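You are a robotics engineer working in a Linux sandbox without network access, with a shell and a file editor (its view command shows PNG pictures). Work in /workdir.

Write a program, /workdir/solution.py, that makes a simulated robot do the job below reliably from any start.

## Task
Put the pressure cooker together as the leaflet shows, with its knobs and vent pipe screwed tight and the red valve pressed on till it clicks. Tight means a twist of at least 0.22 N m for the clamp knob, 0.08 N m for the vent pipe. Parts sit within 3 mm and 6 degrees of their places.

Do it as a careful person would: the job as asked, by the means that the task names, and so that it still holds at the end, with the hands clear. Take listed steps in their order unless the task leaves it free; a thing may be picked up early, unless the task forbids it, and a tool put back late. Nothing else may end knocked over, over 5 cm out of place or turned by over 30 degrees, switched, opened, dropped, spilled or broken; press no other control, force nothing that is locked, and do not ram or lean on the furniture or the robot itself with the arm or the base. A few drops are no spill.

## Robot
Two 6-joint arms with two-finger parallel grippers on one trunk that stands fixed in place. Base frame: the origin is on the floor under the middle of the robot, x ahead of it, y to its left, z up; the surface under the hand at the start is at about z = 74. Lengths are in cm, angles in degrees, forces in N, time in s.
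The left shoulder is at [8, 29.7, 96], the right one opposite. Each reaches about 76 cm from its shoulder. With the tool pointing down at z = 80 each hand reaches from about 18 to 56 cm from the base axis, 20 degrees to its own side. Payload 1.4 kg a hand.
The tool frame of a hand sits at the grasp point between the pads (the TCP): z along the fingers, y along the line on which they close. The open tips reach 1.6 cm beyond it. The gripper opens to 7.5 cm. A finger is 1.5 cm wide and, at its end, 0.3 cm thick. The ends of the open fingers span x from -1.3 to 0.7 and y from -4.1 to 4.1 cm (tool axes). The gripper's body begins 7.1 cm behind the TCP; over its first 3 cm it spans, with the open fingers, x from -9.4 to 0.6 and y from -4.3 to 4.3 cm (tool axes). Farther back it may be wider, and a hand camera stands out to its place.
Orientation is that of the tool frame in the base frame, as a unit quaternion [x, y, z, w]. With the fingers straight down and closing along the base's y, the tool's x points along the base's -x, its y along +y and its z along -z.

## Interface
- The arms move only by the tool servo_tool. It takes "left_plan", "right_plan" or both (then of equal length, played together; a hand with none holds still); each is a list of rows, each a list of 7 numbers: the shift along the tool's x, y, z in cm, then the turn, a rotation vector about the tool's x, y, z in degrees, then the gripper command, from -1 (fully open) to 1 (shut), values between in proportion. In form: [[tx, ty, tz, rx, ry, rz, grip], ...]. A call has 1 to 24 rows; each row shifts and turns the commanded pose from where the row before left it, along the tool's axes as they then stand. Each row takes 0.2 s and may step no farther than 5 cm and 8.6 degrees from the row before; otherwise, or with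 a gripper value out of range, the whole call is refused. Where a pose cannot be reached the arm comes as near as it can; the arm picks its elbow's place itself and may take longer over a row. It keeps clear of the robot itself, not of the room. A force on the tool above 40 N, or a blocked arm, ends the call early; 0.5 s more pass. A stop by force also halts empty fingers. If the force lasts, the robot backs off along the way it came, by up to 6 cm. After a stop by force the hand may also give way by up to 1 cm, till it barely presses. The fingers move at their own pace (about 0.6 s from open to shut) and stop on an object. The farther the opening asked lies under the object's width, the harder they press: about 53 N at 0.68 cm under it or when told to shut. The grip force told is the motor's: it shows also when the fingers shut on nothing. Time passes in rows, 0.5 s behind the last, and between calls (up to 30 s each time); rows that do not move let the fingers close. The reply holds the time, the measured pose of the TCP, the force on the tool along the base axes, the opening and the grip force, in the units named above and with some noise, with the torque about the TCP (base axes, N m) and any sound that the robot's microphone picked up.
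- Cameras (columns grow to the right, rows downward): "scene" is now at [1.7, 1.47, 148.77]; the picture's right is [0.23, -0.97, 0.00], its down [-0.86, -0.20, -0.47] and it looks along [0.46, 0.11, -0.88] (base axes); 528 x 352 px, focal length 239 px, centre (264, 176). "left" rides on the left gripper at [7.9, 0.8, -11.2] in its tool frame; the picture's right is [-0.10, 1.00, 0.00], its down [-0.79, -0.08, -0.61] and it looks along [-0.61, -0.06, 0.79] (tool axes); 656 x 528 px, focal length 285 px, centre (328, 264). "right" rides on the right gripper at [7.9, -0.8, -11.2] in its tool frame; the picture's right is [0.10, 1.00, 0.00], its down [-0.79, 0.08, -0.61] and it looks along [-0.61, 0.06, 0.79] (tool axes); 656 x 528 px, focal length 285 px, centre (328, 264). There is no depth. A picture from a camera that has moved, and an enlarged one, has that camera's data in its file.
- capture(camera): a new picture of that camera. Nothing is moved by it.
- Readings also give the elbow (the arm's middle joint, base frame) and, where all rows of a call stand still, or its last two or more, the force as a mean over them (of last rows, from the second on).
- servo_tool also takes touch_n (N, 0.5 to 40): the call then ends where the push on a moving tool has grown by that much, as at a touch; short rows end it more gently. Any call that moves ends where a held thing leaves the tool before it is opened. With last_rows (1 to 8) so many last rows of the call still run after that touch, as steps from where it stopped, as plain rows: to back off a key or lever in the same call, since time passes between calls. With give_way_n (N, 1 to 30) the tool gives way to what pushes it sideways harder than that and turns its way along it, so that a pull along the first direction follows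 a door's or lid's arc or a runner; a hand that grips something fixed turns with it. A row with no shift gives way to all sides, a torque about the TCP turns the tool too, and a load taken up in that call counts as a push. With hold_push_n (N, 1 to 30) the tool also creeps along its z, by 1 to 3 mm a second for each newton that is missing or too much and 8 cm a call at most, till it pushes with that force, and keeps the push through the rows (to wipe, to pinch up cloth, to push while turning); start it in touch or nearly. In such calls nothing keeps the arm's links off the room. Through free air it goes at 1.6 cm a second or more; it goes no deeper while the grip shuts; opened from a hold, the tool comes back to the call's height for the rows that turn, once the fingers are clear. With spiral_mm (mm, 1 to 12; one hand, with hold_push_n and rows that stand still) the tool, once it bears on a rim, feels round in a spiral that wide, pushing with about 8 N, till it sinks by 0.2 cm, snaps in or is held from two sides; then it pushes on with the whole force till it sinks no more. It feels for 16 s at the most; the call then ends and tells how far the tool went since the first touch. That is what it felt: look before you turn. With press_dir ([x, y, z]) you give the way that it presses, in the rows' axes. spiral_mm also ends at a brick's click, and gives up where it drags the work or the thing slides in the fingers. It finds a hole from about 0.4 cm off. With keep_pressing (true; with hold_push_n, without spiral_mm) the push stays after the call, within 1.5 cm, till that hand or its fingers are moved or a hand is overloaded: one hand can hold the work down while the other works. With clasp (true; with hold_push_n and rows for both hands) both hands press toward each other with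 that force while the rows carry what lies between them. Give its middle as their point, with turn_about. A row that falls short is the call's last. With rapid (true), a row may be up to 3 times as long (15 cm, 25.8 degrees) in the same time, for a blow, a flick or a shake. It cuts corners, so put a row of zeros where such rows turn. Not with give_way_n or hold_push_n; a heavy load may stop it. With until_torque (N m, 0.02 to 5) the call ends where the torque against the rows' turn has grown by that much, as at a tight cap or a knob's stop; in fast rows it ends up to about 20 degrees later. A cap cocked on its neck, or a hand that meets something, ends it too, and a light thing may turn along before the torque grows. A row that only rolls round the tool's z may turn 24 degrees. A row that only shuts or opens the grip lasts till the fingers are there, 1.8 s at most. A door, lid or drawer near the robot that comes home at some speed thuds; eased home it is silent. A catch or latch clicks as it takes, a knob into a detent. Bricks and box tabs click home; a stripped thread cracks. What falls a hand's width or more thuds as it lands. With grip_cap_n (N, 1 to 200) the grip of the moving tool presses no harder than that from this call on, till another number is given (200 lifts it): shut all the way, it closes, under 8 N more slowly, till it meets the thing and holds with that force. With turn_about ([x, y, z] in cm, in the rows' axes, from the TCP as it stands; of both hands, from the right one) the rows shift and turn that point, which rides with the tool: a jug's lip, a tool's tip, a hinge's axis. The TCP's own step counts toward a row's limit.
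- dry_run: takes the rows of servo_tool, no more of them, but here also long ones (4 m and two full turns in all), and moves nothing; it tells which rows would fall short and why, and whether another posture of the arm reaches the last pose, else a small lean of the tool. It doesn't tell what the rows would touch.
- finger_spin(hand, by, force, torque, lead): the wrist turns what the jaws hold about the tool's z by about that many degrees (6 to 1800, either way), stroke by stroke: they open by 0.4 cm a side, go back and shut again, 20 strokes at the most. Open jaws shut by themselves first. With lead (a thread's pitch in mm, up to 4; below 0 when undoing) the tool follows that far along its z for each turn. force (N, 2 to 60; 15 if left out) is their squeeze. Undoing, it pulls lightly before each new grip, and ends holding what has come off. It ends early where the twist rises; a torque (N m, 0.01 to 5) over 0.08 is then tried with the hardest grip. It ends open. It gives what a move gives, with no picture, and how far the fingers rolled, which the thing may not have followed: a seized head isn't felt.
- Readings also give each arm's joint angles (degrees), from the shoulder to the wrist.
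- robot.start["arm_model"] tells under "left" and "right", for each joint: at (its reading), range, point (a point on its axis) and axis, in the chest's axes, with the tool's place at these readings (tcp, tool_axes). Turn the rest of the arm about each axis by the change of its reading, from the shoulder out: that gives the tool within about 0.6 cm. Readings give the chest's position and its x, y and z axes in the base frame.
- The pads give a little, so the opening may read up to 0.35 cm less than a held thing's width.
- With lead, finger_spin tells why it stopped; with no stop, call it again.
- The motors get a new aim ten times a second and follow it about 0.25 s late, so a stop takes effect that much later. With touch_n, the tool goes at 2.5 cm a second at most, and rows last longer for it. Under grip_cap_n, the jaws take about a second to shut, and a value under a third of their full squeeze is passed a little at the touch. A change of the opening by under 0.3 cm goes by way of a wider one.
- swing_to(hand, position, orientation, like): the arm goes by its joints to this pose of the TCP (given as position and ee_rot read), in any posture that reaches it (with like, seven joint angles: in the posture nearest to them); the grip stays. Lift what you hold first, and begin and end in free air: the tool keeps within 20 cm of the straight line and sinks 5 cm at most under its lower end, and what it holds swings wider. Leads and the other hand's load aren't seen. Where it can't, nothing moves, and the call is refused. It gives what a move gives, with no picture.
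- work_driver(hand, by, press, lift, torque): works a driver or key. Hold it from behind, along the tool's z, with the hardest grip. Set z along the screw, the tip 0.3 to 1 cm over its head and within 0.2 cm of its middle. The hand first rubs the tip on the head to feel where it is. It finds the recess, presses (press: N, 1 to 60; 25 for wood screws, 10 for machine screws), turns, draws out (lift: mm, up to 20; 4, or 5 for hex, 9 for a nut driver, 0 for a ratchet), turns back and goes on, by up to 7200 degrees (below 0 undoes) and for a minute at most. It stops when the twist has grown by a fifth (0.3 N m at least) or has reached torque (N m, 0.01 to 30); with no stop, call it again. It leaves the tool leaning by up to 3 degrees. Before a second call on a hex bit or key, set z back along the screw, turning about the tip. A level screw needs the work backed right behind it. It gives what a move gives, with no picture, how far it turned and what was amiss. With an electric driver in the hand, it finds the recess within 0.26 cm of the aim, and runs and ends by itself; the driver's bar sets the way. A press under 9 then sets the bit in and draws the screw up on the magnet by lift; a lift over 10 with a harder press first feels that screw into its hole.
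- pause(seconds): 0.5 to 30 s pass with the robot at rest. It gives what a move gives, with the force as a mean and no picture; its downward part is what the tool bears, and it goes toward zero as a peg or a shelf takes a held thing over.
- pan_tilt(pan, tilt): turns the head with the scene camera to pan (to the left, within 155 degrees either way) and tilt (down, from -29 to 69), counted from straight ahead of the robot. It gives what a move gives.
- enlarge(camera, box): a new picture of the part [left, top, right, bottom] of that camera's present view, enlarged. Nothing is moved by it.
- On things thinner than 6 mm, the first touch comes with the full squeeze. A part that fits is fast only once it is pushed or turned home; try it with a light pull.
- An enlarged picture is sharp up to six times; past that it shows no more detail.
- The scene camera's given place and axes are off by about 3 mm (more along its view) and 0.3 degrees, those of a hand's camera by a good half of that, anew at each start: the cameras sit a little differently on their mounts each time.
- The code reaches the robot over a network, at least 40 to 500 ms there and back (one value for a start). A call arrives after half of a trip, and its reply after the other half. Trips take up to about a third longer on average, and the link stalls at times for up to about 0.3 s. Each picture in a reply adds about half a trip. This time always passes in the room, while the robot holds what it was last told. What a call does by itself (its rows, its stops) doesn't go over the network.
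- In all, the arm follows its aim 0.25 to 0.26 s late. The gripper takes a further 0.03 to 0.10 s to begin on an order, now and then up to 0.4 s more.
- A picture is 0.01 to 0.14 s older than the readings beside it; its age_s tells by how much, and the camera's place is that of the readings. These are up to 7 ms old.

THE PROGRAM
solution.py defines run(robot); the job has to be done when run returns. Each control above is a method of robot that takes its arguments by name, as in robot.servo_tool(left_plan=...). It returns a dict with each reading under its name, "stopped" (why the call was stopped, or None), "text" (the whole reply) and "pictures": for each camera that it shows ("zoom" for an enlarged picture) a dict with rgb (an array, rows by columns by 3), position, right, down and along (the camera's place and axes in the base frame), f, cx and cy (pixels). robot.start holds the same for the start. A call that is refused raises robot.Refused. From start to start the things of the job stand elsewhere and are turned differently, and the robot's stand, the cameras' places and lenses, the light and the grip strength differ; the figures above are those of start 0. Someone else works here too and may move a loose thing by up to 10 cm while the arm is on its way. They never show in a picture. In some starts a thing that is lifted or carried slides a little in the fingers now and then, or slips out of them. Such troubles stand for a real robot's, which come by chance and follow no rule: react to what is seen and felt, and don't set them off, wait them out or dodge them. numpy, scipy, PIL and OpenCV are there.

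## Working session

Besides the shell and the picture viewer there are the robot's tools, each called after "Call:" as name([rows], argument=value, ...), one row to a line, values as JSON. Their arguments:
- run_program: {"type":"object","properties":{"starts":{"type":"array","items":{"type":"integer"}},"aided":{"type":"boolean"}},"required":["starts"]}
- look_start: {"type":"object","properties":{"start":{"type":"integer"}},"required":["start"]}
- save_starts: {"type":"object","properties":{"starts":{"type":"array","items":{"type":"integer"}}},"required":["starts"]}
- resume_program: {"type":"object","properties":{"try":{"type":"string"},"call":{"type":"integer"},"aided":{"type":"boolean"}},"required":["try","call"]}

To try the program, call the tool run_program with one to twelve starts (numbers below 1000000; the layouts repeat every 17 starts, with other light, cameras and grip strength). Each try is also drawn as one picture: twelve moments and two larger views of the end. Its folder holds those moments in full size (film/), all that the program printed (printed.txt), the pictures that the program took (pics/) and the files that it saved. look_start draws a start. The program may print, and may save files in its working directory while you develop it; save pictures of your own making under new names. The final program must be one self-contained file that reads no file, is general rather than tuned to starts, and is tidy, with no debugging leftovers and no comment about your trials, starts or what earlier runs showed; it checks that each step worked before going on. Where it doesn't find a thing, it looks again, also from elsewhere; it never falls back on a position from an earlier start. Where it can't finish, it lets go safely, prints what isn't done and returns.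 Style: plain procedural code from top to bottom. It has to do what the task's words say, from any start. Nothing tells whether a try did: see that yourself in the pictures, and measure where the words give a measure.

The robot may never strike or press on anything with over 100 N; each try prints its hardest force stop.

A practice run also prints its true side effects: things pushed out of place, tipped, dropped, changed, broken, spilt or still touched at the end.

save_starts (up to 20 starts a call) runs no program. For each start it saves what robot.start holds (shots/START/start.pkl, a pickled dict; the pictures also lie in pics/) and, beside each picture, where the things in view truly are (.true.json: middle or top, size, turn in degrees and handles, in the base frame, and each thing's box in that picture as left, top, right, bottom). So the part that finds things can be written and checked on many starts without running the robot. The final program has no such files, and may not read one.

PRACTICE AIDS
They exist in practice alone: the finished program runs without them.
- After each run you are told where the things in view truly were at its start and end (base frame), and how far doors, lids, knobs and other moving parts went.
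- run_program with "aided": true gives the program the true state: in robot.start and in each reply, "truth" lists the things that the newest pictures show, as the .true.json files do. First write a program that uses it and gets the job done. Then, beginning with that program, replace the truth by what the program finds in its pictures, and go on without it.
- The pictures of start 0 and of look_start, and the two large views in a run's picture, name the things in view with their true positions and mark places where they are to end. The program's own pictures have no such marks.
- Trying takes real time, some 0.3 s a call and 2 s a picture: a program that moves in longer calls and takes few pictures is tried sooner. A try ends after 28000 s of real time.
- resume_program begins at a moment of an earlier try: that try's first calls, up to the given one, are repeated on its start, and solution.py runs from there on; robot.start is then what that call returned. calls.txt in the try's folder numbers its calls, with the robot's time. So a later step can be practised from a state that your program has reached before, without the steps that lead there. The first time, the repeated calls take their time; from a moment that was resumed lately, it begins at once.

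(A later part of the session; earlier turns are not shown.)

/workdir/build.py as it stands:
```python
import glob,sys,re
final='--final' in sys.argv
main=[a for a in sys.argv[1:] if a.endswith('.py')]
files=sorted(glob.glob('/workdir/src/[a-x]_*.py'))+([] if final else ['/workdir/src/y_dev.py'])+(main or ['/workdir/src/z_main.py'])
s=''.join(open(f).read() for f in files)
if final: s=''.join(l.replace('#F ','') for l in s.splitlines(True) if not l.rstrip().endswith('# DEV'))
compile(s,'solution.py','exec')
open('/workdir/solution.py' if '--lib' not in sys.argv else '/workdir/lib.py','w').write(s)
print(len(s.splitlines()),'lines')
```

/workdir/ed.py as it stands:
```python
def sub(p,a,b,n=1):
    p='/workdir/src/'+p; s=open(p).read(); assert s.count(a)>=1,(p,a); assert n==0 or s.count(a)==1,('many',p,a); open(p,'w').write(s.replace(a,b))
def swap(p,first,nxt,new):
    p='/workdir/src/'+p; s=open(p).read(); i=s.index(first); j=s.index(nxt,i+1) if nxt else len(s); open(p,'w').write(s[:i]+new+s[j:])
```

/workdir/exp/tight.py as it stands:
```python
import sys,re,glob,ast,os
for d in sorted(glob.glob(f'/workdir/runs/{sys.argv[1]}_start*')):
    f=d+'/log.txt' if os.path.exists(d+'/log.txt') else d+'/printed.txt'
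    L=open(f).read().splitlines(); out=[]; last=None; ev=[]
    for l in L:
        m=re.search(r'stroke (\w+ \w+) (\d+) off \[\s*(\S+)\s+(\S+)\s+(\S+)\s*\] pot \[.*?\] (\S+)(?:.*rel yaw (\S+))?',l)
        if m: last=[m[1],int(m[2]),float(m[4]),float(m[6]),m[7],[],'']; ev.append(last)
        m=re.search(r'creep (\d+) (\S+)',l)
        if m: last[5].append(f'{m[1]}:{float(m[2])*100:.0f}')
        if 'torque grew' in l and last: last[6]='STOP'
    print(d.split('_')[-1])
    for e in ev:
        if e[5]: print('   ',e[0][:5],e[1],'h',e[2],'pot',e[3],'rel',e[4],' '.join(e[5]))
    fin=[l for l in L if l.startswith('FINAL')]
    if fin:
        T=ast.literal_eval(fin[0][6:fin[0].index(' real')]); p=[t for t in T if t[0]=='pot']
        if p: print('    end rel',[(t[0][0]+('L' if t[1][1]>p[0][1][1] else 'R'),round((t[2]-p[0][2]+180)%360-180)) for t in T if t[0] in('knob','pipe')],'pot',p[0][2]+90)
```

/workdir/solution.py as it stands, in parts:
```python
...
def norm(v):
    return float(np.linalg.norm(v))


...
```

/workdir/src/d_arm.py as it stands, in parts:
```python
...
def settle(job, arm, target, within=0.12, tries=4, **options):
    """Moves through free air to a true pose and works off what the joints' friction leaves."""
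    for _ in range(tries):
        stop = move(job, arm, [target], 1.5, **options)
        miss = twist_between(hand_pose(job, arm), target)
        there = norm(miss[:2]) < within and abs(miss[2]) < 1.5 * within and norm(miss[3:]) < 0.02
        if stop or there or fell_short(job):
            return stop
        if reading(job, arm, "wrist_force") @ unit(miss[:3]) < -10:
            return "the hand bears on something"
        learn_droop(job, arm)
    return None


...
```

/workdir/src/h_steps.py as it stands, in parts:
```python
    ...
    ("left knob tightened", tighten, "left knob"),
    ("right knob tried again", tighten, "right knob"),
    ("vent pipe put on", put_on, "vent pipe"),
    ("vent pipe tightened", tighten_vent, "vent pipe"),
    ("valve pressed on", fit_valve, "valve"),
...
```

```bash
cd /workdir; python3 exp/tight.py 032 | grep -v vent | cut -c1-200; grep -E "stroke|creep|torque grew|torque aga" runs/032_start350/log.txt | cut -c1-170 | sed -n 1,75p
```

```text
start340
    right 2225 h 0.09 pot -3.0 rel 91.0 3:16 9:33 12:37 15:37
    left  2160 h 0.07 pot -6.4 rel 14.0 3:16 9:26 12:24 15:37 18:43
    right 2238 h -0.02 pot -9.9 rel 81.0 3:33 6:40 9:32 12:52
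start344
    right 2221 h 0.19 pot -4.9 rel -118.0 3:22 6:32 9:33 12:39 15:43
    left  2172 h 0.08 pot -8.6 rel -56.0 3:16 9:21 12:23 15:35 18:46
    right 2232 h 0.04 pot -9.9 rel -126.0 3:26 6:34 9:48
start346
    right 2263 h 0.08 pot -1.0 rel 66.0 3:15 9:16 15:29 18:33 21:33 24:35 27:44
    left  2146 h 0.05 pot -3.8 rel 107.0 3:6 9:12 15:13 21:15 27:13 33:15 39:20 42:27 45:28 48:33 51:46
    right 2287 h 0.08 pot -6.4 rel 46.0 3:24 6:52
start347
    right 2159 h -0.07 pot -15.5 rel 97.0 3:12 9:20 12:26 15:27 18:32 21:33 24:43
    left  2174 h 0.04 pot -21.6 rel -64.0 3:10 9:37 12:46
start349
    right 2220 h 0.07 pot -3.2 rel -121.0 3:16 9:28 12:29 15:31 18:18 24:39 27:45
    left  2143 h 0.0 pot -7.4 rel 13.0 3:13 9:17 15:23 18:25 21:29 24:44
    right 2244 h 0.01 pot -8.0 rel -139.0 3:10 9:53
start350
    right 2227 h 0.16 pot -1.0 rel 34.0 3:23 6:21 9:27 12:31 15:34 18:40 21:44
    left  2232 h 0.07 pot -6.8 rel -63.0 3:13 9:17 15:20 18:22 21:20 24:20 27:20 30:24 33:32 36:35 39:38
    right 2245 h 0.06 pot -8.9 rel 21.0 3:26 6:43
start351
    right 2221 h 0.02 pot -1.3 rel -175.0 3:21 6:24 9:29 12:22 15:20 18:32 21:43
    left  2163 h 0.11 pot -5.1 rel -154.0 3:10 9:33 12:47
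    right 2240 h -0.02 pot -7.3 rel 171.0 3:30 6:48
start352
    right 2226 h 0.04 pot -1.1 rel 138.0 3:12 9:27 12:27 15:37 18:38
    left  2215 h 0.25 pot -3.0 rel -115.0 3:10 9:16 15:16 21:29 24:29 27:41 30:49
    right 2240 h 0.03 pot -6.5 rel 125.0 3:13 9:29 12:51
start353
    right 2222 h 0.07 pot -5.5 rel 95.0 3:12 9:21 12:21 15:33 18:28 21:42
    left  2205 h -0.11 pot -9.3 rel 152.0 3:14 9:22 12:18 18:24 21:47
    right 2239 h 0.06 pot -11.0 rel 82.0 3:31 6:41 9:50
start354
    right 2233 h -0.03 pot -0.8 rel 62.0 3:15 9:32 12:31 15:30 18:39 21:41
    left  2145 h 0.0 pot -4.8 rel 99.0 3:7 9:10 15:17 21:22 24:38 27:35
    right 2250 h -0.04 pot -9.3 rel 47.0 3:44
start355
    right 2290 h 0.1 pot 5.7 rel -179.0 3:16 9:18 15:34 18:24 21:34 24:41 27:40
    left  2167 h 0.06 pot 3.5 rel -21.0 3:9 9:11 15:11 21:15 27:16 33:5 39:11 45:18 51:12 57:16 63:25 66:34 69:51
    right 2313 h 0.02 pot 0.9 rel 158.0 3:23 6:37 9:48
start356
    right 2221 h -0.02 pot -1.2 rel -164.0 3:8 9:18 15:29 18:28 21:47
    left  2144 h -0.02 pot -6.5 rel -44.0 3:12 9:8 15:14 21:26 24:25 27:37 30:43
    right 2239 h -0.04 pot -10.6 rel -176.0 3:29 6:43
[239 334s] stroke left knob 0 off [0.1  0.74 0.4 ] pot [45.84  3.31] -0.4 TRUE 86.8 tilt 0 rel yaw -15.0
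[245 349s] stroke left knob 179 off [0.11 0.72 0.3 ] pot [45.86  3.41] -1.1 TRUE 86.7 tilt 0 rel yaw 168.0
[251 363s] stroke left knob 358 off [0.12 0.69 0.62] pot [45.86  3.41] -1.4 TRUE 86.6 tilt 0 rel yaw -11.0
[257 377s] stroke left knob 538 off [0.12 0.65 1.12] pot [45.93  3.53] -1.9 TRUE 86.6 tilt 0 rel yaw 171.0
[263 392s] stroke left knob 716 off [0.13 0.61 1.24] pot [45.97  3.66] -1.8 TRUE 86.5 tilt 0 rel yaw -6.0
[269 407s] stroke left knob 896 off [0.09 0.57 0.89] pot [46.    3.68] -1.8 TRUE 86.5 tilt 0 rel yaw 176.0
[275 422s] stroke left knob 1075 off [0.07 0.52 0.82] pot [46.01  3.71] -2.0 TRUE 86.4 tilt 0 rel yaw 2.0
[281 436s] stroke left knob 1254 off [0.07 0.46 0.72] pot [45.99  3.78] -1.9 TRUE 86.3 tilt 0 rel yaw -173.0
[287 451s] stroke left knob 1433 off [0.06 0.4  0.78] pot [46.04  3.88] -2.1 TRUE 86.3 tilt 0 rel yaw 12.0
[308 487s] stroke right knob 0 off [0.02 0.81 0.54] pot [46.04  3.98] -1.7 TRUE 86.7 tilt 0 rel yaw 102.0
[314 502s] stroke right knob 179 off [0.01 0.78 0.66] pot [46.11  3.96] -1.0 TRUE 86.7 tilt 0 rel yaw -77.0
[320 516s] stroke right knob 358 off [0.04 0.74 0.88] pot [46.12  3.89] -1.4 TRUE 86.6 tilt 0 rel yaw 104.0
[326 531s] stroke right knob 537 off [0.08 0.7  1.02] pot [46.11  3.92] -1.5 TRUE 86.6 tilt 0 rel yaw -74.0
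[332 545s] stroke right knob 716 off [0.09 0.66 1.15] pot [46.17  3.88] -1.0 TRUE 86.5 tilt 0 rel yaw 107.0
[338 560s] stroke right knob 895 off [0.1  0.62 1.17] pot [46.25  3.84] -0.8 TRUE 86.4 tilt 0 rel yaw -73.0
[344 574s] stroke right knob 1074 off [0.12 0.56 1.34] pot [46.3   3.77] -0.8 TRUE 86.4 tilt 0 rel yaw 109.0
[350 589s] stroke right knob 1254 off [0.11 0.51 1.23] pot [46.35  3.73] -0.7 TRUE 86.3 tilt 0 rel yaw -70.0
[356 603s] stroke right knob 1433 off [0.12 0.44 1.09] pot [46.35  3.71] -0.7 TRUE 86.2 tilt 0 rel yaw 109.0
[362 618s] stroke right knob 1612 off [0.12 0.38 1.22] pot [46.33  3.7 ] -0.7 TRUE 86.2 tilt 0 rel yaw -69.0
[368 632s] stroke right knob 1791 off [0.13 0.33 1.4 ] pot [46.36  3.66] -0.9 TRUE 86.1 tilt 0 rel yaw 111.0
[374 647s] stroke right knob 1970 off [0.13 0.27 1.35] pot [46.4   3.62] -0.8 TRUE 86.1 tilt 0 rel yaw -68.0
[380 662s] stroke right knob 2149 off [0.15 0.21 1.6 ] pot [46.37  3.64] -0.8 TRUE 86.0 tilt 0 rel yaw 114.0
[381 665s] call 23 [46.06 -6.96 88.9 ] F [-0.5 -1.2 -0.6] T [-0.01  0.02 -0.04] gap 3.4 stopped in row 11 (right hand): the torque grew by the amount asked; the co 
[386 671s] stroke right knob 2227 off [0.15 0.16 1.61] pot [46.36  3.62] -1.0 TRUE 86.0 tilt 0 rel yaw 34.0
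[387 673s] creep 3 0.23
[388 674s] creep 6 0.21
[389 676s] creep 9 0.27
[390 677s] creep 12 0.31
[391 678s] creep 15 0.34
[392 680s] creep 18 0.4
[393 681s] creep 21 0.44
[414 711s] stroke left knob 1612 off [0.06 0.22 1.55] pot [46.52  3.92] -4.2 TRUE 86.2 tilt 0 rel yaw -167.0
[420 726s] stroke left knob 1791 off [0.07 0.18 1.78] pot [46.6   4.02] -4.8 TRUE 86.2 tilt 0 rel yaw 15.0
[426 742s] stroke left knob 1970 off [0.03 0.13 1.66] pot [46.64  4.06] -5.0 TRUE 86.1 tilt 0 rel yaw -163.0
[432 760s] stroke left knob 2148 off [0.04 0.09 1.43] pot [46.71  4.26] -4.9 TRUE 86.0 tilt 0 rel yaw 19.0
[433 764s] call 23 [47.83 14.48 88.96] F [ 2.8 -1.3  2.3] T [-0.07  0.27 -0.11] gap 3.48 stopped in row 12 (left hand): the torque grew by the amount asked; the com 
[438 772s] stroke left knob 2232 off [0.02 0.07 0.78] pot [46.91  4.37] -6.8 TRUE 86.0 tilt 0 rel yaw -63.0
[439 773s] creep 3 0.13
[440 775s] creep 9 0.17
[441 776s] creep 15 0.2
[442 778s] creep 18 0.22
[443 779s] creep 21 0.2
[444 780s] creep 24 0.2
[445 782s] creep 27 0.2
[446 783s] creep 30 0.24
[447 785s] creep 33 0.32
[448 786s] creep 36 0.35
[449 788s] creep 39 0.38
[469 818s] stroke right knob 2245 off [0.02 0.06 0.92] pot [46.86  4.47] -8.9 TRUE 86.0 tilt 0 rel yaw 21.0
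[470 819s] creep 3 0.26
[471 821s] creep 6 0.43
[528 890s] stroke vent pipe 0 off [0.1  0.41 0.36] pot [46.83  4.41] -10.9 TRUE 87.6 tilt 0 rel yaw 41.0
[534 901s] stroke vent pipe 120 off [0.14 0.4  0.23] pot [46.84  4.44] -10.9 TRUE 87.6 tilt 0 rel yaw -78.0
[540 912s] stroke vent pipe 239 off [0.15 0.38 0.27] pot [46.85  4.43] -10.9 TRUE 87.6 tilt 0 rel yaw 162.0
[546 925s] stroke vent pipe 359 off [0.18 0.36 0.49] pot [46.84  4.44] -10.9 TRUE 87.5 tilt 0 rel yaw 43.0
[552 936s] stroke vent pipe 478 off [0.21 0.34 0.52] pot [46.86  4.46] -11.0 TRUE 87.5 tilt 0 rel yaw -76.0
[558 948s] stroke vent pipe 597 off [0.2  0.31 0.77] pot [46.86  4.43] -11.0 TRUE 87.5 tilt 0 rel yaw 165.0
[564 960s] stroke vent pipe 716 off [0.22 0.28 0.7 ] pot [46.87  4.41] -11.0 TRUE 87.4 tilt 0 rel yaw 47.0
[570 971s] stroke vent pipe 836 off [0.22 0.26 0.9 ] pot [46.9  4.5] -11.1 TRUE 87.4 tilt 0 rel yaw -70.0
[576 982s] stroke vent pipe 955 off [0.23 0.23 0.68] pot [46.88  4.45] -11.1 TRUE 87.4 tilt 0 rel yaw 172.0
[582 994s] stroke vent pipe 1074 off [0.22 0.2  0.78] pot [46.87  4.44] -10.9 TRUE 87.3 tilt 0 rel yaw 55.0
[583 996s] call 16 [50.92  3.66 91.13] F [-1.5  0.8 -1.7] T [ 0.05 -0.07 -0.02] gap 0.57 stopped in row 3 (left hand): the torque grew by the amount asked; the comm 
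[598 1012s] stroke vent pipe 1090 off [0.18 0.17 0.12] pot [46.88  4.38] -10.9 TRUE 87.3 tilt 0 rel yaw 41.0
[599 1014s] creep 3 0.25
[600 1015s] creep 6 0.37
```

```bash
cd /workdir; python3 - <<'E'
from ed import *
sub('h_steps.py','''    ("right knob tried again", tighten, "right knob"),
''','''    ("right knob tried again", tighten, "right knob"),
    ("left knob tried again", tighten, "left knob"),
''')
E
python3 build.py --lib; python3 build.py; cat exp/t_plan.py
```

```text
2197 lines
2197 lines
"""Kinematic mock: runs the planning logic of the whole job on a layout with perfect sensing."""
import sys,json,pickle,time; sys.path.insert(0,'/workdir')
import lib; from lib import *
class Refused(Exception): pass
class Mock:
    Refused=Refused
    def __init__(s,start): s.start=start; s.now=dict(start); s.job=None; s.calls=0
    def servo_tool(s,**k):
        s.calls+=1
        side='left' if 'left_plan' in k else 'right'; arm=s.job.arms[side]; T=arm.aim; stop=None
        for r in k[side+'_plan']:
            assert norm(r[:3])<=5 and norm(r[3:6])<=8.6,r
            T=T@pose(r[:3],rot(r[3:6]))
            sl=joints_for(arm,T)[1]
            if sl<-0.05: print('   !! out of reach',side,T[:3,3],round(sl,2),joints_for(arm,T)[0])
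        g=(1-r[6])/2*7.5
        if r[6]>.99:
            p=apply(T,PAD); near=min((t for t in s.job.things.values() if t.kind not in('board','pot')),key=lambda t: abs(norm(apply(t.pose,t.grip_height*UP)-p)-RING_RADIUS*(t.kind=='ring')))
            g=arm.held.width if arm.held else near.width if distance_to(near,p[None])[0]<2 else 0
        if 'until_torque' in k:
            t=min((t for t in s.job.things.values() if t.on and t.kind in('knob','vent')),key=lambda t:norm(t.pose[:3,3]-T[:3,3]))
            if t.wound>(6 if t.kind=='knob' else 3)*360-100: stop='torque'; t.pose=lib.over_seat(s.job,[n for n,x in s.job.things.items() if x is t][0],0)
        s.now={**s.now,side+'_position':T[:3,3],side+'_ee_rot':Rotation.from_matrix(T[:3,:3]).as_quat(),side+'_finger_gap':g,'text':'heard: snap','stopped':stop,'time_s':s.now['time_s']+0.5+.2*len(k[side+'_plan']),side+'_wrist_torque':[0,0,.5]}
        return s.now
def things_of(n):
    L=json.load(open(f'/workdir/shots/{n}/pics/000_scene.true.json')); L=L if isinstance(L,list) else L['things']
    for c in('left','right'):
        M=json.load(open(f'/workdir/shots/{n}/pics/000_{c}.true.json')); M=M if isinstance(M,list) else M['things']
        L+=[o for o in M if not any(o['centre']==p['centre'] for p in L)]
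    th={}; rs=np.random.RandomState(n+int(os.environ.get('SEED',0)))
    for o in L:
        kind={'pipe':'vent'}.get(o['name'].split()[-1],o['name'].split()[-1])
        if kind not in SHAPES: continue
        name={'vent':'vent pipe','knob':'right knob' if 'left knob' in th else 'left knob'}.get(kind,kind)
        t=Thing(kind,level_pose([*o['centre'][:2],BOARD_Z if kind=='board' else o['foot_top_z'][0]],(o['yaw']+90)*(kind in('pot','lid')))); t.found=True
        if o['tilt']>3:
            R=rot(o['tilt']*toward(rs.uniform(0,360))); t.pose=pose(np.array(o['centre'])-R@t.shape.middle,R)
        th[name]=t
    if 'board' not in th: th['board']=Thing('board',shifted(th['pot'].pose,[-2,-2,0]))
    return {k:th[k] for k in ['board',*PARTS] if k in th}
quiet=('travel','line_up','lowered','creep','stroke','press','hold','picked','mounted','DONE','pot','===')
def note(job,*w):
    if w[0]=='travel' and w[-1]>0.5: print('   !! travel',*w[1:])
    elif not str(w[0]).startswith(quiet) or 'V' in os.environ: print('  ',*w)
lib.dev_note=note; lib.dev_call=lambda *a:None; lib.dev_report=lambda *a:None; lib.dev_screw=lambda *a:None; lib.dev_checkpoint=lambda *a:None; lib.dev_final=lambda *a:None
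lib.look=lambda job,arm,*a,**k: True
def survey(job,needed):
    for arm in job.arms.values(): lib.park(job,arm)
lib.survey=survey
lib.camera_mount=lambda p,tool: inv(tool)@make_view(p).pose
oldd=lib.draw_pot
def draw_pot(job):
    p=job.things['pot'].pose[:3,3].copy(); oldd(job); print('   drawn',p,'->',job.things['pot'].pose[:3,3])
lib.draw_pot=draw_pot
for n in map(int,sys.argv[1:]):
    print('LAYOUT',n); t0=time.time()
    m=Mock(pickle.load(open(f'/workdir/shots/{n}/start.pkl','rb')))
    def gb(job): m.job=job; job.things=things_of(n)
    lib.get_bearings=gb
    lib.run(m); print('   calls',m.calls,'cpu',round(time.time()-t0),'robot s',round(m.now['time_s']))
```

```bash
cd /workdir; export OMP_NUM_THREADS=1 OPENBLAS_NUM_THREADS=1; (timeout 560 python3 exp/t_plan.py 0 1 2 3 4 5 6 7 8 > /tmp/p1.txt 2>&1 &) ; timeout 560 python3 exp/t_plan.py 9 10 11 12 13 14 15 16 > /tmp/p2.txt 2>&1; sleep 15; cat /tmp/p1.txt /tmp/p2.txt | grep -E "LAYOUT|!!|assembled|Stopped|Trying|calls|set_aside|Error" | cut -c1-170
```

```text
LAYOUT 0
   set_aside vent left 0.97 from tilt 0 to [36.5 25.1 75.2] tilt 0 yaw 0 tool [ 0. 10.  0.] [ 0. 10.  0.]
   set_aside weight left 0.86 from tilt 90 to [36.28 25.23 75.22] tilt 10 yaw 150 tool [-32.72  23.96 103.77] [-11.78 -43.95 -28.43]
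The cooker is assembled.
   calls 418 cpu 43 robot s 784
LAYOUT 1
   set_aside vent left 0.98 from tilt 0 to [41.  25.4 75.2] tilt 0 yaw 37 tool [ -3.93  -9.48 -44.88] [-0.65 -9.99 -7.48]
   set_aside weight left 1.0 from tilt 0 to [50.  24.4 75.2] tilt 0 yaw 22 tool [ -3.93 -14.65 -29.83] [ -0.98 -14.98  -7.46]
The cooker is assembled.
   calls 424 cpu 49 robot s 801
LAYOUT 2
   set_aside vent left 0.98 from tilt 0 to [44.  29.6 75.2] tilt 0 yaw -22 tool [-2.95 14.81 22.37] [ 0. 15.  0.]
   set_aside valve left 0.98 from tilt 0 to [47.  37.6 75.2] tilt 0 yaw 37 tool [ -2.62  -9.77 -29.92] [ 0.65 -9.99  7.48]
The cooker is assembled.
   calls 430 cpu 44 robot s 795
LAYOUT 3
   set_aside valve left 0.98 from tilt 0 to [45.6 38.1 75.2] tilt 0 yaw 45 tool [ -2.62  -9.77 -29.92] [ 1.31 -9.94 14.96]
The cooker is assembled.
   calls 419 cpu 34 robot s 778
LAYOUT 4
   set_aside vent left 1.0 from tilt 0 to [36.5 27.1 75.2] tilt 0 yaw -8 tool [ 0. 15.  0.] [ 0.98 14.98 -7.46]
   set_aside weight left 0.98 from tilt 0 to [36.5 25.1 75.2] tilt 0 yaw 15 tool [ -1.96  -9.87 -22.44] [-0.65 -9.99 -7.48]
The cooker is assembled.
   calls 416 cpu 52 robot s 783
LAYOUT 5
   set_aside weight left 1.0 from tilt 0 to [45.  29.6 75.2] tilt 0 yaw 15 tool [ -1.96 -14.91 -14.91] [  0. -15.   0.]
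The cooker is assembled.
   calls 416 cpu 39 robot s 776
LAYOUT 6
   set_aside knob left 0.65 from tilt 51 to [32.77 -4.58 75.23] tilt 10 yaw -150 tool [-4.98 -3.55 56.15] [  49.21   16.7  -135.2 ]
   set_aside vent left 0.96 from tilt 0 to [33.  -4.4 75.2] tilt 0 yaw -120 tool [ 0. 15.  0.] [  15.69    9.06 -119.2 ]
   set_aside weight right 0.87 from tilt 0 to [33.  -4.4 75.2] tilt 0 yaw -83 tool [  0.    0.  172.5] [ 0.  0. 90.]
The cooker is assembled.
   calls 445 cpu 57 robot s 815
LAYOUT 7
   set_aside knob left 1.0 from tilt 0 to [47.1 26.5 75.2] tilt 0 yaw 7 tool [ -1.96 -14.91 -14.91] [ -0.98 -14.98  -7.46]
   set_aside vent left 0.98 from tilt 0 to [49.1 32.5 75.2] tilt 0 yaw 23 tool [ -1.96  -9.87 -22.44] [  0. -10.   0.]
   come_overLAYOUT 9
   set_aside weight left 1.0 from tilt 0 to [46.  39.6 75.2] tilt 0 yaw 45 tool [ -3.93 -14.65 -29.83] [  1.96 -14.91  14.91]
The cooker is assembled.
   calls 417 cpu 39 robot s 780
LAYOUT 10
   set_aside weight left 0.5 from tilt 89 to [40.36 27.23 75.39] tilt 30 yaw 60 tool [  1.27 -18.97   7.6 ] [-20.91  36.22  57.45]
The cooker is assembled.
   calls 407 cpu 43 robot s 779
LAYOUT 11
   set_aside knob left -1.1 from tilt 180 to [32.   -3.1  77.15] tilt 100 yaw -155 tool [-35.67  21.69 113.14] [-20.59 -41.74 -49.7 ]
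   set_aside knob right 0.86 from tilt 90 to [32.8  -4.6  75.23] tilt 10 yaw -135 tool [ 16.02  32.49 -50.81] [ 17.65 -42.62  42.62]
   set_aside vent left 0.86 from tilt 0 to [33.  -4.4 75.2] tilt 0 yaw 0 tool [  0.65   4.97 -14.99] [  0.65   4.97 -14.99]
   set_aside valve left 0.94 from tilt 0 to [33.  -4.4 75.2] tilt 0 yaw -105 tool [ 0. 10.  0.] [   9.16    7.03 -104.7 ]
The cooker is assembled.
   calls 460 cpu 68 robot s 839
LAYOUT 12
   set_aside valve left 0.96 from tilt 0 to [42.1 46.4 75.2] tilt 0 yaw 0 tool [ 1.96 -9.87 22.44] [ 1.96 -9.87 22.44]
   set_aside vent left 0.73 from tilt 90 to [40.98 37.52 75.21] tilt 10 yaw 135 tool [ -1.09 -34.99  -3.47] [-52.38  21.7  126.46]
   set_aside weight left 0.55 from tilt 90 to [40.49 32.32 75.34] tilt 25 yaw -172 tool [  6.02  19.39 -34.15] [  2.95 -44.93   7.11]
The cooker is assembled.
   calls 438 cpu 50 robot s 810
LAYOUT 13
   set_aside knob left 1.0 from tilt 0 to [48.6 33.1 75.2] tilt 0 yaw 22 tool [ -1.96 -14.91 -14.91] [  0.98 -14.98   7.46]
   set_aside valve right 0.79 from tilt 0 to [ 43.6 -16.9  75.2] tilt 0 yaw 158 tool [-29.97   1.96 169.98] [  5.24  19.54 -29.69]
The cooker is assembled.
   calls 430 cpu 50 robot s 805
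LAYOUT 14
   set_aside knob left 1.0 from tilt 0 to [48.1 30.6 75.2] tilt 0 yaw 15 tool [ -1.96 -14.91 -14.91] [  0. -15.   0.]
   set_aside valve left 0.98 from tilt 0 to [51.1 38.6 75.2] tilt 0 yaw 30 tool [ -1.96  -9.87 -22.44] [ 0.65 -9.99  7.48]
The cooker is assembled.
   calls 455 cpu 43 robot s 823
LAYOUT 15
The cooker is assembled.
   calls 390 cpu 36 robot s 751
LAYOUT 16
The cooker is assembled.
   calls 427 cpu 32 robot s 782
```

```bash
cd /workdir; sleep 20; tail -n 22 /tmp/p1.txt | grep -E "LAYOUT|!!|assembled|Stopped|Trying|calls|Error"; cat src/e_look.py src/e_search.py
```

```text
The cooker is assembled.
   calls 395 cpu 41 robot s 757


# ---------------------------------------------------------------- looking

LEAST_SCORE = 0.58
FULL_BLUR = (10, 7, 5, 3.5, 2.5, 1.8, 1.3)


def enlarged(job, camera, view, points, margin=1.15):
    """An enlarged picture of the camera's present view that holds the points."""
    pixels = project(view, points)
    middle = (pixels.min(0) + pixels.max(0)) / 2
    half = view.size * np.clip(margin * (np.ptp(pixels, axis=0) / view.size).max(), 1 / 6, 1) / 2
    middle = np.clip(middle, half, view.size - half)
    box = [int(round(v)) for v in (*(middle - half), *(middle + half))]
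    zoom = make_view(job.robot.enlarge(camera=camera, box=box)["pictures"]["zoom"])
    dev_count(job)  # DEV
    zoom.pose = view.pose.copy()
    return zoom


def hide(view, points, grow=0.0):
    hull = cv2.convexHull(np.clip(project(view, points), -1e4, 1e4).astype(np.int32))
    cv2.fillConvexPoly(view.hidden, hull, 1)
    cv2.polylines(view.hidden, [hull], True, 1, max(1, int(2 * grow)))


def hide_hand(view, tool, gap, grow):
    body = [(x, y, z) for x in (-9.4, 0.7) for y in (-6.5, 6.5) for z in (-5.7, -11)]
    for corners in [body] + [finger_points(gap, side) for side in SIDES]:
        hide(view, apply(tool, corners), grow)


def hide_arms(job, view):
    """Masks both arms in a view of the scene camera."""
    ball = unit(np.array(list(np.ndindex(3, 3, 3))) - 1.0)
    for arm in job.arms.values():
        tool = hand_pose(job, arm)
        joints = chain(arm, joints_for(arm, tool)[0])[1]
        links = [(joints[1], joints[2], 7), (joints[2], joints[3], 5.5), (joints[3], joints[4], 4.5),
                 (joints[4], apply(tool, (-4.4, 0, -9)), 4),
                 (apply(tool, (0, 0, -13)), apply(tool, (8.6, 0, -12.2)), 3)]
        for a, b, radius in links:
            hide(view, np.vstack([a + radius * ball, b + radius * ball]))
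        hide_hand(view, tool, gap_of(job, arm), 0.003 * view.f)


def scene_view(job, points):
    view = enlarged(job, "scene", job.scene, points)
    hide_arms(job, view)
    return view


def hand_views(job, arm, close_up=None):
    """The hand camera's picture, and an enlarged one of some points, with the hand masked."""
    job.now = {**job.now, **job.robot.capture(camera=arm.side)}
    dev_count(job)  # DEV
    views = [make_view(job.now["pictures"][arm.side])]
    tool = hand_pose(job, arm)
    views[0].pose = tool @ arm.camera
    if close_up is not None:
        views.append(enlarged(job, arm.side, views[0], close_up))
        views[1].fine = True
    for view in views:
        hide_hand(view, tool, gap_of(job, arm), 0.006 * view.f)
    return views


def around(thing, extra=1.0):
    """The corners of a box round a thing, for an enlarged picture."""
    skin = apply(thing.pose, thing.shape.skin)
    return np.array([np.where(corner, skin.max(0) + extra, skin.min(0) - extra)
                     for corner in np.ndindex(2, 2, 2)])


def riders(job, thing):
    """A thing and all that is mounted on it."""
    return [thing] + [t for other in job.things.values() if other.on is thing for t in riders(job, other)]


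def middle_of(thing):
    return apply(thing.pose, thing.shape.middle)


def own_freedom(job, arm, thing):
    """The ways in which a thing may lie otherwise than it is thought to."""
    if thing is arm.held:
        tool = thing.pose @ inv(arm.hold)
        swivel = np.array([10, 15, 10] if thing.kind == "ring" else [4, 15, 4])
        return freedom([thing], np.array([1, 0.3, 1]) * thing.doubt + 0.02, swivel * thing.doubt + 0.2,
                       tool, apply(tool, PAD))
    if thing.kind in SMALL_KINDS:
        rise, turns = 0.6, (12, 12, 12)
    else:
        rise, turns = (0.05, (0, 0, 5)) if thing.kind == "pot" else (0.6, (4, 4, 5))
    return freedom(riders(job, thing), np.array([1, 1, rise]) * thing.doubt, np.array(turns) * thing.doubt,
                   about=middle_of(thing))


def borne_out(group):
    seen = sum(t.seen for t in group)
    return seen > 15 and sum(t.score * t.seen for t in group) > LEAST_SCORE * seen


def look(job, arm, wanted, close_up=None, overhead=None, also=()):
    """Looks from the hand and refines the arm's error and the poses of the wanted things.

    `close_up` and `overhead` are points to take in with an enlarged picture of the hand's camera
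    and of the scene camera; `also` are further things to refine.  Nothing is changed unless the
    pictures bear out all the wanted things; tells whether they do.
    """
    own = hand_views(job, arm, close_up)
    views = own + ([] if overhead is None else [scene_view(job, overhead)])
    tool = own[0].pose @ inv(arm.camera)
    if arm.held:
        arm.held.pose = tool @ arm.hold
    everything = [t for t in job.things.values() if t.found]
    free = [*wanted, *also] + [arm.held] * (arm.held is not None and arm.held not in wanted)
    things = [t for t in everything if t.kind == "board" or any(t in riders(job, f) for f in free)
              or (t.doubt < 0.3 and in_sight(own[0], apply(t.pose, t.shape.skin)).mean() > 0.2)]
    others = [t for t in everything if t not in things]
    terms = error_terms(arm, tool)
    basis = np.linalg.cholesky(terms @ arm.spread @ terms.T + np.diag([1e-4] * 3 + [1e-7] * 3))
    carried = own + [t for t in things if t is arm.held]

    def freedoms():
        return ([SimpleNamespace(members=carried, basis=basis, about=tool[:3, 3])]
                + [own_freedom(job, arm, t) for t in free])

    before = [m.pose for m in views + everything]  # DEV
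    found, posterior = best_fit(views, things, others, freedoms, [riders(job, t) for t in wanted] or [things])
    dev_look(job, arm, views, things, before, everything, found)  # DEV
    if not found:
        return False
    true_tool = own[0].pose @ inv(arm.camera)
    gain = arm.spread @ terms.T @ inv(basis @ basis.T)
    arm.error = arm.error + gain @ twist_between(tool, true_tool)
    arm.spread = arm.spread - gain @ basis @ (np.eye(6) - posterior[:6, :6]) @ basis.T @ gain.T
    for thing in wanted:
        thing.doubt = min(thing.doubt, 0.08)
    if arm.held:
        arm.hold = inv(true_tool) @ arm.held.pose
    return True


def best_fit(views, things, others, freedoms, groups, most=12):
    """Fits from several starting points till two agree; keeps the best if it bears out the groups."""
    members = views + things
    before = [m.pose for m in members]
    random = np.random.RandomState(0)
    fits = []
    while len(fits) < most:
        for member, was in zip(members, before):
            member.pose = was
        ways = freedoms()
        start = random.randn(6 * len(ways)) * (len(fits) > 1) * 0.8
        blur = FULL_BLUR[3:] if len(fits) == 1 else (14,) * (len(fits) > 5) + FULL_BLUR
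        merit, posterior = fit_edges(views, things, ways, blur, others, start)
        fits.append(SimpleNamespace(
            merit=merit, posterior=posterior, found=all(map(borne_out, groups)),
            poses=[m.pose for m in members], scores=[(t.score, t.seen) for t in things]))
        fits.sort(key=lambda fit: -fit.merit)
        if len(fits) > 1 and fits[0].found and fits[1].merit > 0.985 * fits[0].merit:
            break
    DEV.fit = (len(fits), fits[0].poses)  # DEV
    for member, where in zip(members, fits[0].poses if fits[0].found else before):
        member.pose = where
    for thing, (score, seen) in zip(things, fits[0].scores):
        thing.score, thing.seen = score, seen
    return fits[0].found, fits[0].posterior


# ---------------------------------------------------------------- finding the things

PARTS = {"pot": "pot", "basket": "basket", "ring": "ring", "lid": "lid", "left knob": "knob",
         "right knob": "knob", "vent pipe": "vent", "valve": "valve", "weight": "weight"}
NOWHERE = pose()
# The circle that gives a large thing away (radius, height over its foot).
CIRCLES = dict(pot=(9.07, 9.84), basket=(7.1, 4.8), ring=(8.6, 0.8), lid=(8.84, 1.1))
# The tilts at which a small thing can come to rest, and the height of its colour's middle.
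RESTING_TILTS = dict(knob=(0, 180, 50, 90), vent=(0, 90), valve=(0, 180, 90), weight=(0, 180, 90))
COLOUR_HEIGHTS = dict(knob=1.6, vent=1.1, valve=0.9, weight=2.1)
# Handles (x, y, z, radius) that are not to be taken for small parts.
BLACK_PARTS = dict(pot=[(0, s * 10.6, HANDLE_Z, 3.3) for s in SIDES], lid=[(0, 0, 4.3, 2.3)], basket=[(0, 0, 6.8, 1.8)])
SURE_SCORE = 0.72
MAP_SCALE = 5


def level_grid(low, high, z):
    x, y = np.meshgrid(*(np.arange(a, b, 1 / MAP_SCALE) for a, b in zip(low, high)), indexing="ij")
    return np.dstack([x, y, 0 * x + z])


def table_grid(job, z):
    """Points at height z over the board and the table round it."""
    middle = job.things["board"].pose[:2, 3]
    return level_grid(middle - BOARD_HALF - [TABLE_MARGIN + 1, 4], middle + BOARD_HALF + [2, 24], z)


def from_above(views, grid):
    """The colours in which the views show the grid's points, and which of them they show."""
    colours, shown = np.ones(grid.shape, np.float32), np.zeros(grid.shape[:2], bool)
    for view in views:
        seen = in_sight(view, grid)
        colours[seen] = sample(view.smooth, project(view, grid))[seen]
        shown |= seen
    return colours, shown


def peaks(response, grid, count, apart):
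    """The highest points of a map, some way apart, as (height, place)."""
    response, found = response.copy(), []
    for _ in range(count):
        at = np.unravel_index(response.argmax(), response.shape)
        found.append((response[at], grid[at]))
        response[np.linalg.norm(grid - grid[at], axis=2) < apart] = -1
    return found


def find_board(view):
    grid = level_grid((15, -80), (105, 80), BOARD_Z)
    colours, shown = from_above([view], grid)
    teal = cv2.morphologyEx(np.uint8(shown & (tinted("board", colours) > 0.5)), cv2.MORPH_OPEN, np.ones((7, 7)))
    count, labels, stats, _ = cv2.connectedComponentsWithStats(teal)
    if count < 2:
        return None
    largest = 1 + stats[1:, cv2.CC_STAT_AREA].argmax()
    middle, size, angle = cv2.minAreaRect(np.float32(grid[labels == largest][:, :2]))
    if np.abs(np.sort(size) - 2 * BOARD_HALF).max() > 4:
        return None
    return Thing("board", level_pose([*middle, BOARD_Z], wrap(angle, 90)))


def true_up(views, things):
    """Corrects the scene camera's place by the known sizes and heights of the things."""
    ways = [freedom([thing], [0.7, 0.7, 0.01], [0.01, 0.01, 1]) for thing in things]
    fit_edges(views, things, [freedom(views, [0.3, 0.3, 0.5], [0.3] * 3, views[0].pose), *ways], FULL_BLUR[2:])


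def edge_field(colours):
    """For each pixel a complex number: an edge's strength (under 1) at twice its normal's angle."""
    slope = cv2.Sobel(np.log(colours), -1, 0, 1) + 1j * cv2.Sobel(np.log(colours), -1, 1, 0)
    field = (slope ** 2).sum(2)
    return field / (np.abs(field) + 0.5)


def circle_places(job, views, radius, z, count=3):
    """Where level circles of that radius at height z show best."""
    grid = table_grid(job, z)
    colours, shown = from_above(views, grid)
    field = edge_field(colours) * cv2.erode(np.uint8(shown), np.ones((3, 3)))
    offsets = level_grid((-radius - 1,) * 2, (radius + 1,) * 2, 0) @ [1, 1j, 0]
    ring = np.exp(-((np.abs(offsets) - radius) / 0.25) ** 2) * (offsets / (np.abs(offsets) + 1e-9)) ** 2
    response = sum(cv2.filter2D(np.float32(part(field)), -1, np.float32(part(ring)), borderType=cv2.BORDER_CONSTANT)
                   for part in (np.real, np.imag))
    return [place for _, place in peaks(response, grid, count, 2)]


def put(job, thing, where):
    """Takes note of a thing's new pose, and of those of the things mounted on it."""
    change = where @ inv(thing.pose)
    for rider in riders(job, thing):
        rider.pose = change @ rider.pose


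def evidence(group):
    return sum((t.score - 0.45) * t.seen for t in group)


def best_of(job, views, thing, guesses, spreads, blur=FULL_BLUR):
    """Fits a thing from each guess and leaves it at the best; gives the evidence for that."""
    group = riders(job, thing)
    others = [t for t in job.things.values() if t not in group]
    fits = []
    for guess in guesses:
        put(job, thing, guess)
        fit_edges(views, group, [freedom(group, *spreads, about=middle_of(thing))], blur, others)
        fits.append((evidence(group), thing.pose, [(t.score, t.seen) for t in group]))
    merit, where, scores = max(fits, key=lambda fit: fit[0])
    if len(guesses) > 9: DEV.rival = merit - max([f[0] for f in fits if angle_between(f[1][:3, 2], where[:3, 2]) > 30] + [0])  # DEV
    put(job, thing, where)
    for member, (score, seen) in zip(group, scores):
        member.score, member.seen = score, seen
    return merit


def brassiness(view, lid, side):
    stud = apply(lid.pose, [[(side * PIN_X, 0, z) for z in (2.7, 2.9, 3.1, 3.3)]])
    return np.log(sample(view.smooth, project(view, stud))).mean((0, 1)) @ TINTS["vent"][0]


def find_large(job, views, closer, thing):
    """Seeks a large thing by its rim, then its turn by its lugs; tells whether it was found."""
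    radius, height = CIRCLES[thing.kind]
    was, loose, lugged = thing.pose, thing.kind != "pot", thing.kind in ("pot", "lid")
    spreads = ([0.4, 0.4, 0.01 + 0.2 * loose], [0.01 + 2 * loose] * 2 + [3])
    levels = [(BOARD_Z, SLAT_Z)[:1 + (thing.kind == "ring")]]
    if thing.lifted:
        levels.append([BOARD_Z + SEATS[thing.kind][1][2, 3]])
    for group in levels:
        guesses = [level_pose([*place[:2], level], heading(was[:3, 0]))
                   for level in group for place in circle_places(job, views, radius, level + height)]
        best_of(job, views, thing, guesses, spreads, FULL_BLUR[2:])
        close = [closer(around(thing, 1 + 2 * lugged))]
        if lugged:
            best_of(job, close, thing, [turned(thing.pose, a * UP) for a in range(-90, 90, 6)], spreads, (7, 4, 2.5))
        best_of(job, close, thing, [thing.pose], spreads, FULL_BLUR[3:])
        if thing.kind == "lid" and brassiness(close[0], thing, -1) > brassiness(close[0], thing, 1):
            put(job, thing, thing.pose @ level_pose((0, 0, 0), 180))
        if borne_out(riders(job, thing)):
            return True
    put(job, thing, was)
    return False


def over_board(job, point, inset=0.0):
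    return np.all(np.abs(apply(inv(job.things["board"].pose), point)[..., :2]) < BOARD_HALF - inset, axis=-1)


def come_to_rest(job, thing, way):
    """Slides a thing along a line of sight, from above, till it lies on what is under it."""
    thing.pose = shifted(thing.pose, way * (95 - thing.pose[2, 3]) / way[2])
    beside = [t for t in job.things.values() if t.kind in SMALL_KINDS]
    for _ in range(40):
        below = [] if over_board(job, middle_of(thing)) else [job.things["board"]]
        thing.pose = shifted(thing.pose, way * min(thing_room(job, thing, thing.pose, beside + below), 3))


def slid_onto_edges(view, field, thing, reach):
    """The thing's pose, shifted across the view by up to `reach` cm to where its edges show best."""
    points, ways = visible_edges(view, thing, [thing])
    pixels = project(view, points)
    along = unit(project(view, points + 0.01 * ways) - pixels) @ [1j, 1]
    scale = view.f / apply(inv(view.pose), middle_of(thing))[2]
    steps = np.linspace(-reach, reach, 41) * scale
    shifts = np.dstack(np.meshgrid(steps, steps)).reshape(-1, 1, 2)
    column, row = np.moveaxis(np.clip(pixels + shifts, 0, view.size - 1).astype(int), -1, 0)
    best = shifts[np.argmin((field[row, column] @ np.conj(along ** 2)).real), 0]
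    return shifted(thing.pose, view.pose[:3, :2] @ best / scale)


def make_out(job, view, thing, place):
    """Finds the resting pose that best suits a small thing which the view shows at a place."""
    coloured, field = COLOUR_HEIGHTS[thing.kind] * UP, edge_field(view.smooth)
    thing.pose = pose(place - coloured)
    come_to_rest(job, thing, unit(place - view.pose[:3, 3]))
    upright, guesses = thing.pose, []
    for tilt in RESTING_TILTS[thing.kind]:
        for angle in range(0, 360, 20 if tilt % 180 else 360):
            thing.pose = turned(upright, tilt * toward(angle), apply(upright, coloured))
            guesses.append(slid_onto_edges(view, field, thing, 1.3))
    best_of(job, [view], thing, guesses, ([0.3, 0.3, 0.05], [10] * 3), FULL_BLUR[3:])
    thing.rival = DEV.rival  # DEV
    come_to_rest(job, thing, unit(middle_of(thing) - view.pose[:3, 3]))
    return best_of(job, [view], thing, [thing.pose], ([0.3, 0.3, 0.05], [5] * 3), FULL_BLUR[4:])


def off_sight(eye, places, point):
    """How far the lines of sight to the places pass from a point."""
    return np.linalg.norm(np.cross(unit(places - eye), point - eye), axis=-1)


def small_places(job, views):
    """Places that have the size and colour of a small part, likeliest first, with those kinds."""
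    grid = table_grid(job, BOARD_Z + 0.8)
    colours, shown = from_above(views, grid)
    eye, plain = views[0].pose[:3, 3], np.ones(grid.shape[:2])
    for thing in job.things.values():
        if thing.kind != "board":
            back = inv(thing.pose)
            near = np.linalg.norm(grid - thing.pose[:3, 3], axis=2) < 2.5 * thing.shape.size
            hides = covered(thing.shape, apply(back, grid[near]), apply(back, eye))
            plain[near] *= np.where(hides, 0.4 * (thing.kind in BLACK_PARTS), 1)
        for *point, radius in BLACK_PARTS.get(thing.kind, ()):
            plain *= off_sight(eye, grid, apply(thing.pose, point)) > radius
    plain = cv2.erode(plain * shown, np.ones((3, 3)))
    teal, red = tinted("board", colours), tinted("valve", colours)
    brass = tinted("vent", colours) * (1 - red)
    shade = colours[..., 1] / np.median(colours[..., 1][shown & (teal > 0.5)])
    black = np.clip((0.95 - shade) / 0.5, 0, 1) * (1 - teal * (shade > 0.4)) * (1 - red) * (1 - brass)
    places = []
    for kinds, mask, radius in ((["valve"], red, 0.6), (["vent"], brass, 0.8), (["knob", "weight"], black, 1.1)):
        spot, field = (cv2.GaussianBlur(mask * plain, (0, 0), r * MAP_SCALE) for r in (radius, 2 * radius))
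        places += [(height, place, kinds) for height, place in peaks(spot - field, grid, 6, 2.5) if height > 0.08]
    return [place[1:] for place in sorted(places, key=lambda place: -place[0])]


def find_small(job, views, closer):
    """Seeks the small parts that are missing."""
    parts = [t for t in job.things.values() if t.kind in SMALL_KINDS]
    for place, kinds in small_places(job, views):
        missing = {t.kind: t for t in parts if not t.found and t.kind in kinds}
        if not missing or any(off_sight(views[0].pose[:3, 3], place, middle_of(t)) < 1.5 for t in parts):
            continue
        view = closer(np.array([place - 4, place + 4]))
        trials = [Thing(kind, pose()) for kind in kinds]
        merits = [make_out(job, view, trial, place) for trial in trials]
        best = trials[np.argmax(merits)]
        dev_found(job, view, place, trials, merits)  # DEV
        if best.kind in missing and best.score > SURE_SCORE and max(merits) > 10:
            missing[best.kind].pose, missing[best.kind].found = best.pose, True


def seek(job, views, closer):
    """Seeks all that is missing in the views; `closer` gives an enlarged view of some points."""
    for thing in job.things.values():
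        if not thing.found and thing.kind in CIRCLES:
            thing.found = find_large(job, views, closer, thing)
    if not all(t.found for t in job.things.values() if t.kind in SMALL_KINDS):
        find_small(job, views, closer)


def still_there(job, views, thing):
    """Whether the views show a thing about where it is thought to be."""
    was, small = thing.pose, thing.kind in SMALL_KINDS
    best_of(job, views, thing, [was], ([0.3, 0.3, 0.03], [1 + 4 * small] * 2 + [3]), FULL_BLUR[2:])
    there = borne_out(riders(job, thing)) and (thing.score > SURE_SCORE or not small)
    change = twist_between(was, thing.pose)
    if not there or (norm(change[:3]) < 0.5 and (small or abs(change[5]) < 0.03)):
        put(job, thing, was)
    return there


def viewpoints(arm):
    """Poses from which a hand's camera overlooks the table."""
    return [tool_pose([x, y * arm.sign, 102], yaw * arm.sign, lean)
            for x, y, yaw, lean in ((42, 22, -30, 25), (40, 42, 15, 15), (50, 14, -50, 25), (34, 8, -30, 5))]


def survey(job, needed):
    """Checks all loose things from above, and seeks the needed ones from the hands if that fails."""
    for arm in job.arms.values():
        park(job, arm)
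    middle = job.things["board"].pose[:3, 3]
    views = [scene_view(job, middle + np.array([(x, centre + y, z) for x, z in ((-22, 0), (17, 4)) for y in (-20, 20)]))
             for centre in (-29, 10, 49)]
    for thing in job.things.values():
        if thing.on is None and thing.kind != "board":
            thing.found = thing.found and still_there(job, views, thing)
            if not thing.found and thing.kind in SMALL_KINDS:
                thing.pose = NOWHERE
    seek(job, views, lambda points: scene_view(job, points))
    for arm in job.arms.values():
        for viewpoint in viewpoints(arm):
            if not all(thing.found for thing in needed):
                travel(job, arm, viewpoint)
                look(job, arm, [])
                own = hand_views(job, arm)
                seek(job, own, lambda points: enlarged(job, arm.side, own[0], points))
        park(job, arm)
    dev_survey(job, views)  # DEV
    return views


def get_bearings(job):
    """Finds the board and the parts, and sets the cameras and the arms right by them."""
    for arm in job.arms.values():
        park(job, arm)
    for pan, tilt in ((0, 56), (20, 50), (-20, 50), (0, 42)):
        job.now = job.robot.pan_tilt(pan=pan, tilt=tilt)
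        job.scene = make_view(job.robot.capture(camera="scene")["pictures"]["scene"])
        dev_count(job); dev_count(job)  # DEV
        hide_arms(job, job.scene)
        board = find_board(job.scene)
        if board:
            break
    else:
        raise Unfinished("the board is not to be seen")
    board.found = True
    job.things = {"board": board, **{name: Thing(kind, NOWHERE) for name, kind in PARTS.items()}}
    views = survey(job, [])
    true_up([job.scene, *views], [t for t in job.things.values() if t.found])
    for arm in job.arms.values():
        for viewpoint in viewpoints(arm):
            travel(job, arm, viewpoint)
            if look(job, arm, []):
                break
        park(job, arm)
```

```bash
cd /workdir; grep -E "LAYOUT|!!|assembled|Stopped|Trying|Error" /tmp/p1.txt | tail -4; python3 - <<'E'
from ed import *
sub('d_arm.py','''        there = norm(miss[:2]) < within and abs(miss[2]) < 1.5 * within and norm(miss[3:]) < 0.02
        if stop or there''','''        there = norm(miss[:2]) < within and abs(miss[2]) < 1.5 * within and norm(miss[3:]) < 0.02
        if "leant on" in job.now["text"]:
            return "the arm leans on something"
        if stop or there''')
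E
python3 build.py --lib; python3 build.py; cp solution.py old/solution_035.py; grep -n -B12 -A6 "Trying again: the pot" runs/033_start516/log.txt | cut -c1-230
```

```text
LAYOUT 7
The cooker is assembled.
LAYOUT 8
The cooker is assembled.
2199 lines
2199 lines
340-[666 1164s] creep 3 0.1
341-[667 1165s] creep 9 0.31
342-[668 1167s] creep 12 0.38
343-[670 1169s] DONE vent pipe tightened
344-[672 1172s] travel [ 11.99  55.01 101.02] via 0 lack 0.0
345-[673 1178s] resync left [ 0.36  0.27 -0.2 ] [-0.81  0.16 -0.29]
346-[676 1178s] SURVEY board:45.9,6.6,75.2 pot:48.6,9.6,75.3y-12 valve:32.6,32.4,75.3 weight:27.1,15.1,74.0
347-[676 1178s] === CHECKPOINT 676
348-[676 1178s] plan valve left 0.93 0.15 lean 5.0 yaw 8 to -12 best there 0.15
349-[676 1178s] plan valve right 0.0 0.0 lean 5.0 yaw -180 to 168 best there 0.01
350-[677 1181s] travel [32.43 32.39 82.34] via 0 lack 0.0
351-[680 1184s] look OK 2 hand [-0.12  0.04  0.02] [-0.08 -0.04 -0.04] board:0.86/125 pot:0.34/40(0.39) lid:0.80/48(0.39) vent:0.87/12(0.38) valve:0.70/336(0.29) weight:0.84/56 pot (48.31, 9.81, -12.2)
352:[680 1184s] Trying again: the pot is not where it was
353-[682 1188s] travel [ 11.99  55.01 101.02] via 0 lack 0.0
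354-[683 1191s] resync left [-0.08  0.14 -0.14] [ 0.24  0.2  -0.  ]
355-[686 1191s] SURVEY board:45.9,6.6,75.2 pot:48.3,9.8,75.3y-12 valve:32.5,32.4,75.5 weight:27.1,15.1,74.0
356-[686 1191s] === CHECKPOINT 686
357-[686 1191s] plan valve left 0.88 0.15 lean 5.0 yaw -22 to -12 best there 0.15
358-[686 1191s] plan valve right 0.0 0.0 lean 5.0 yaw -180 to 168 best there 0.01
```

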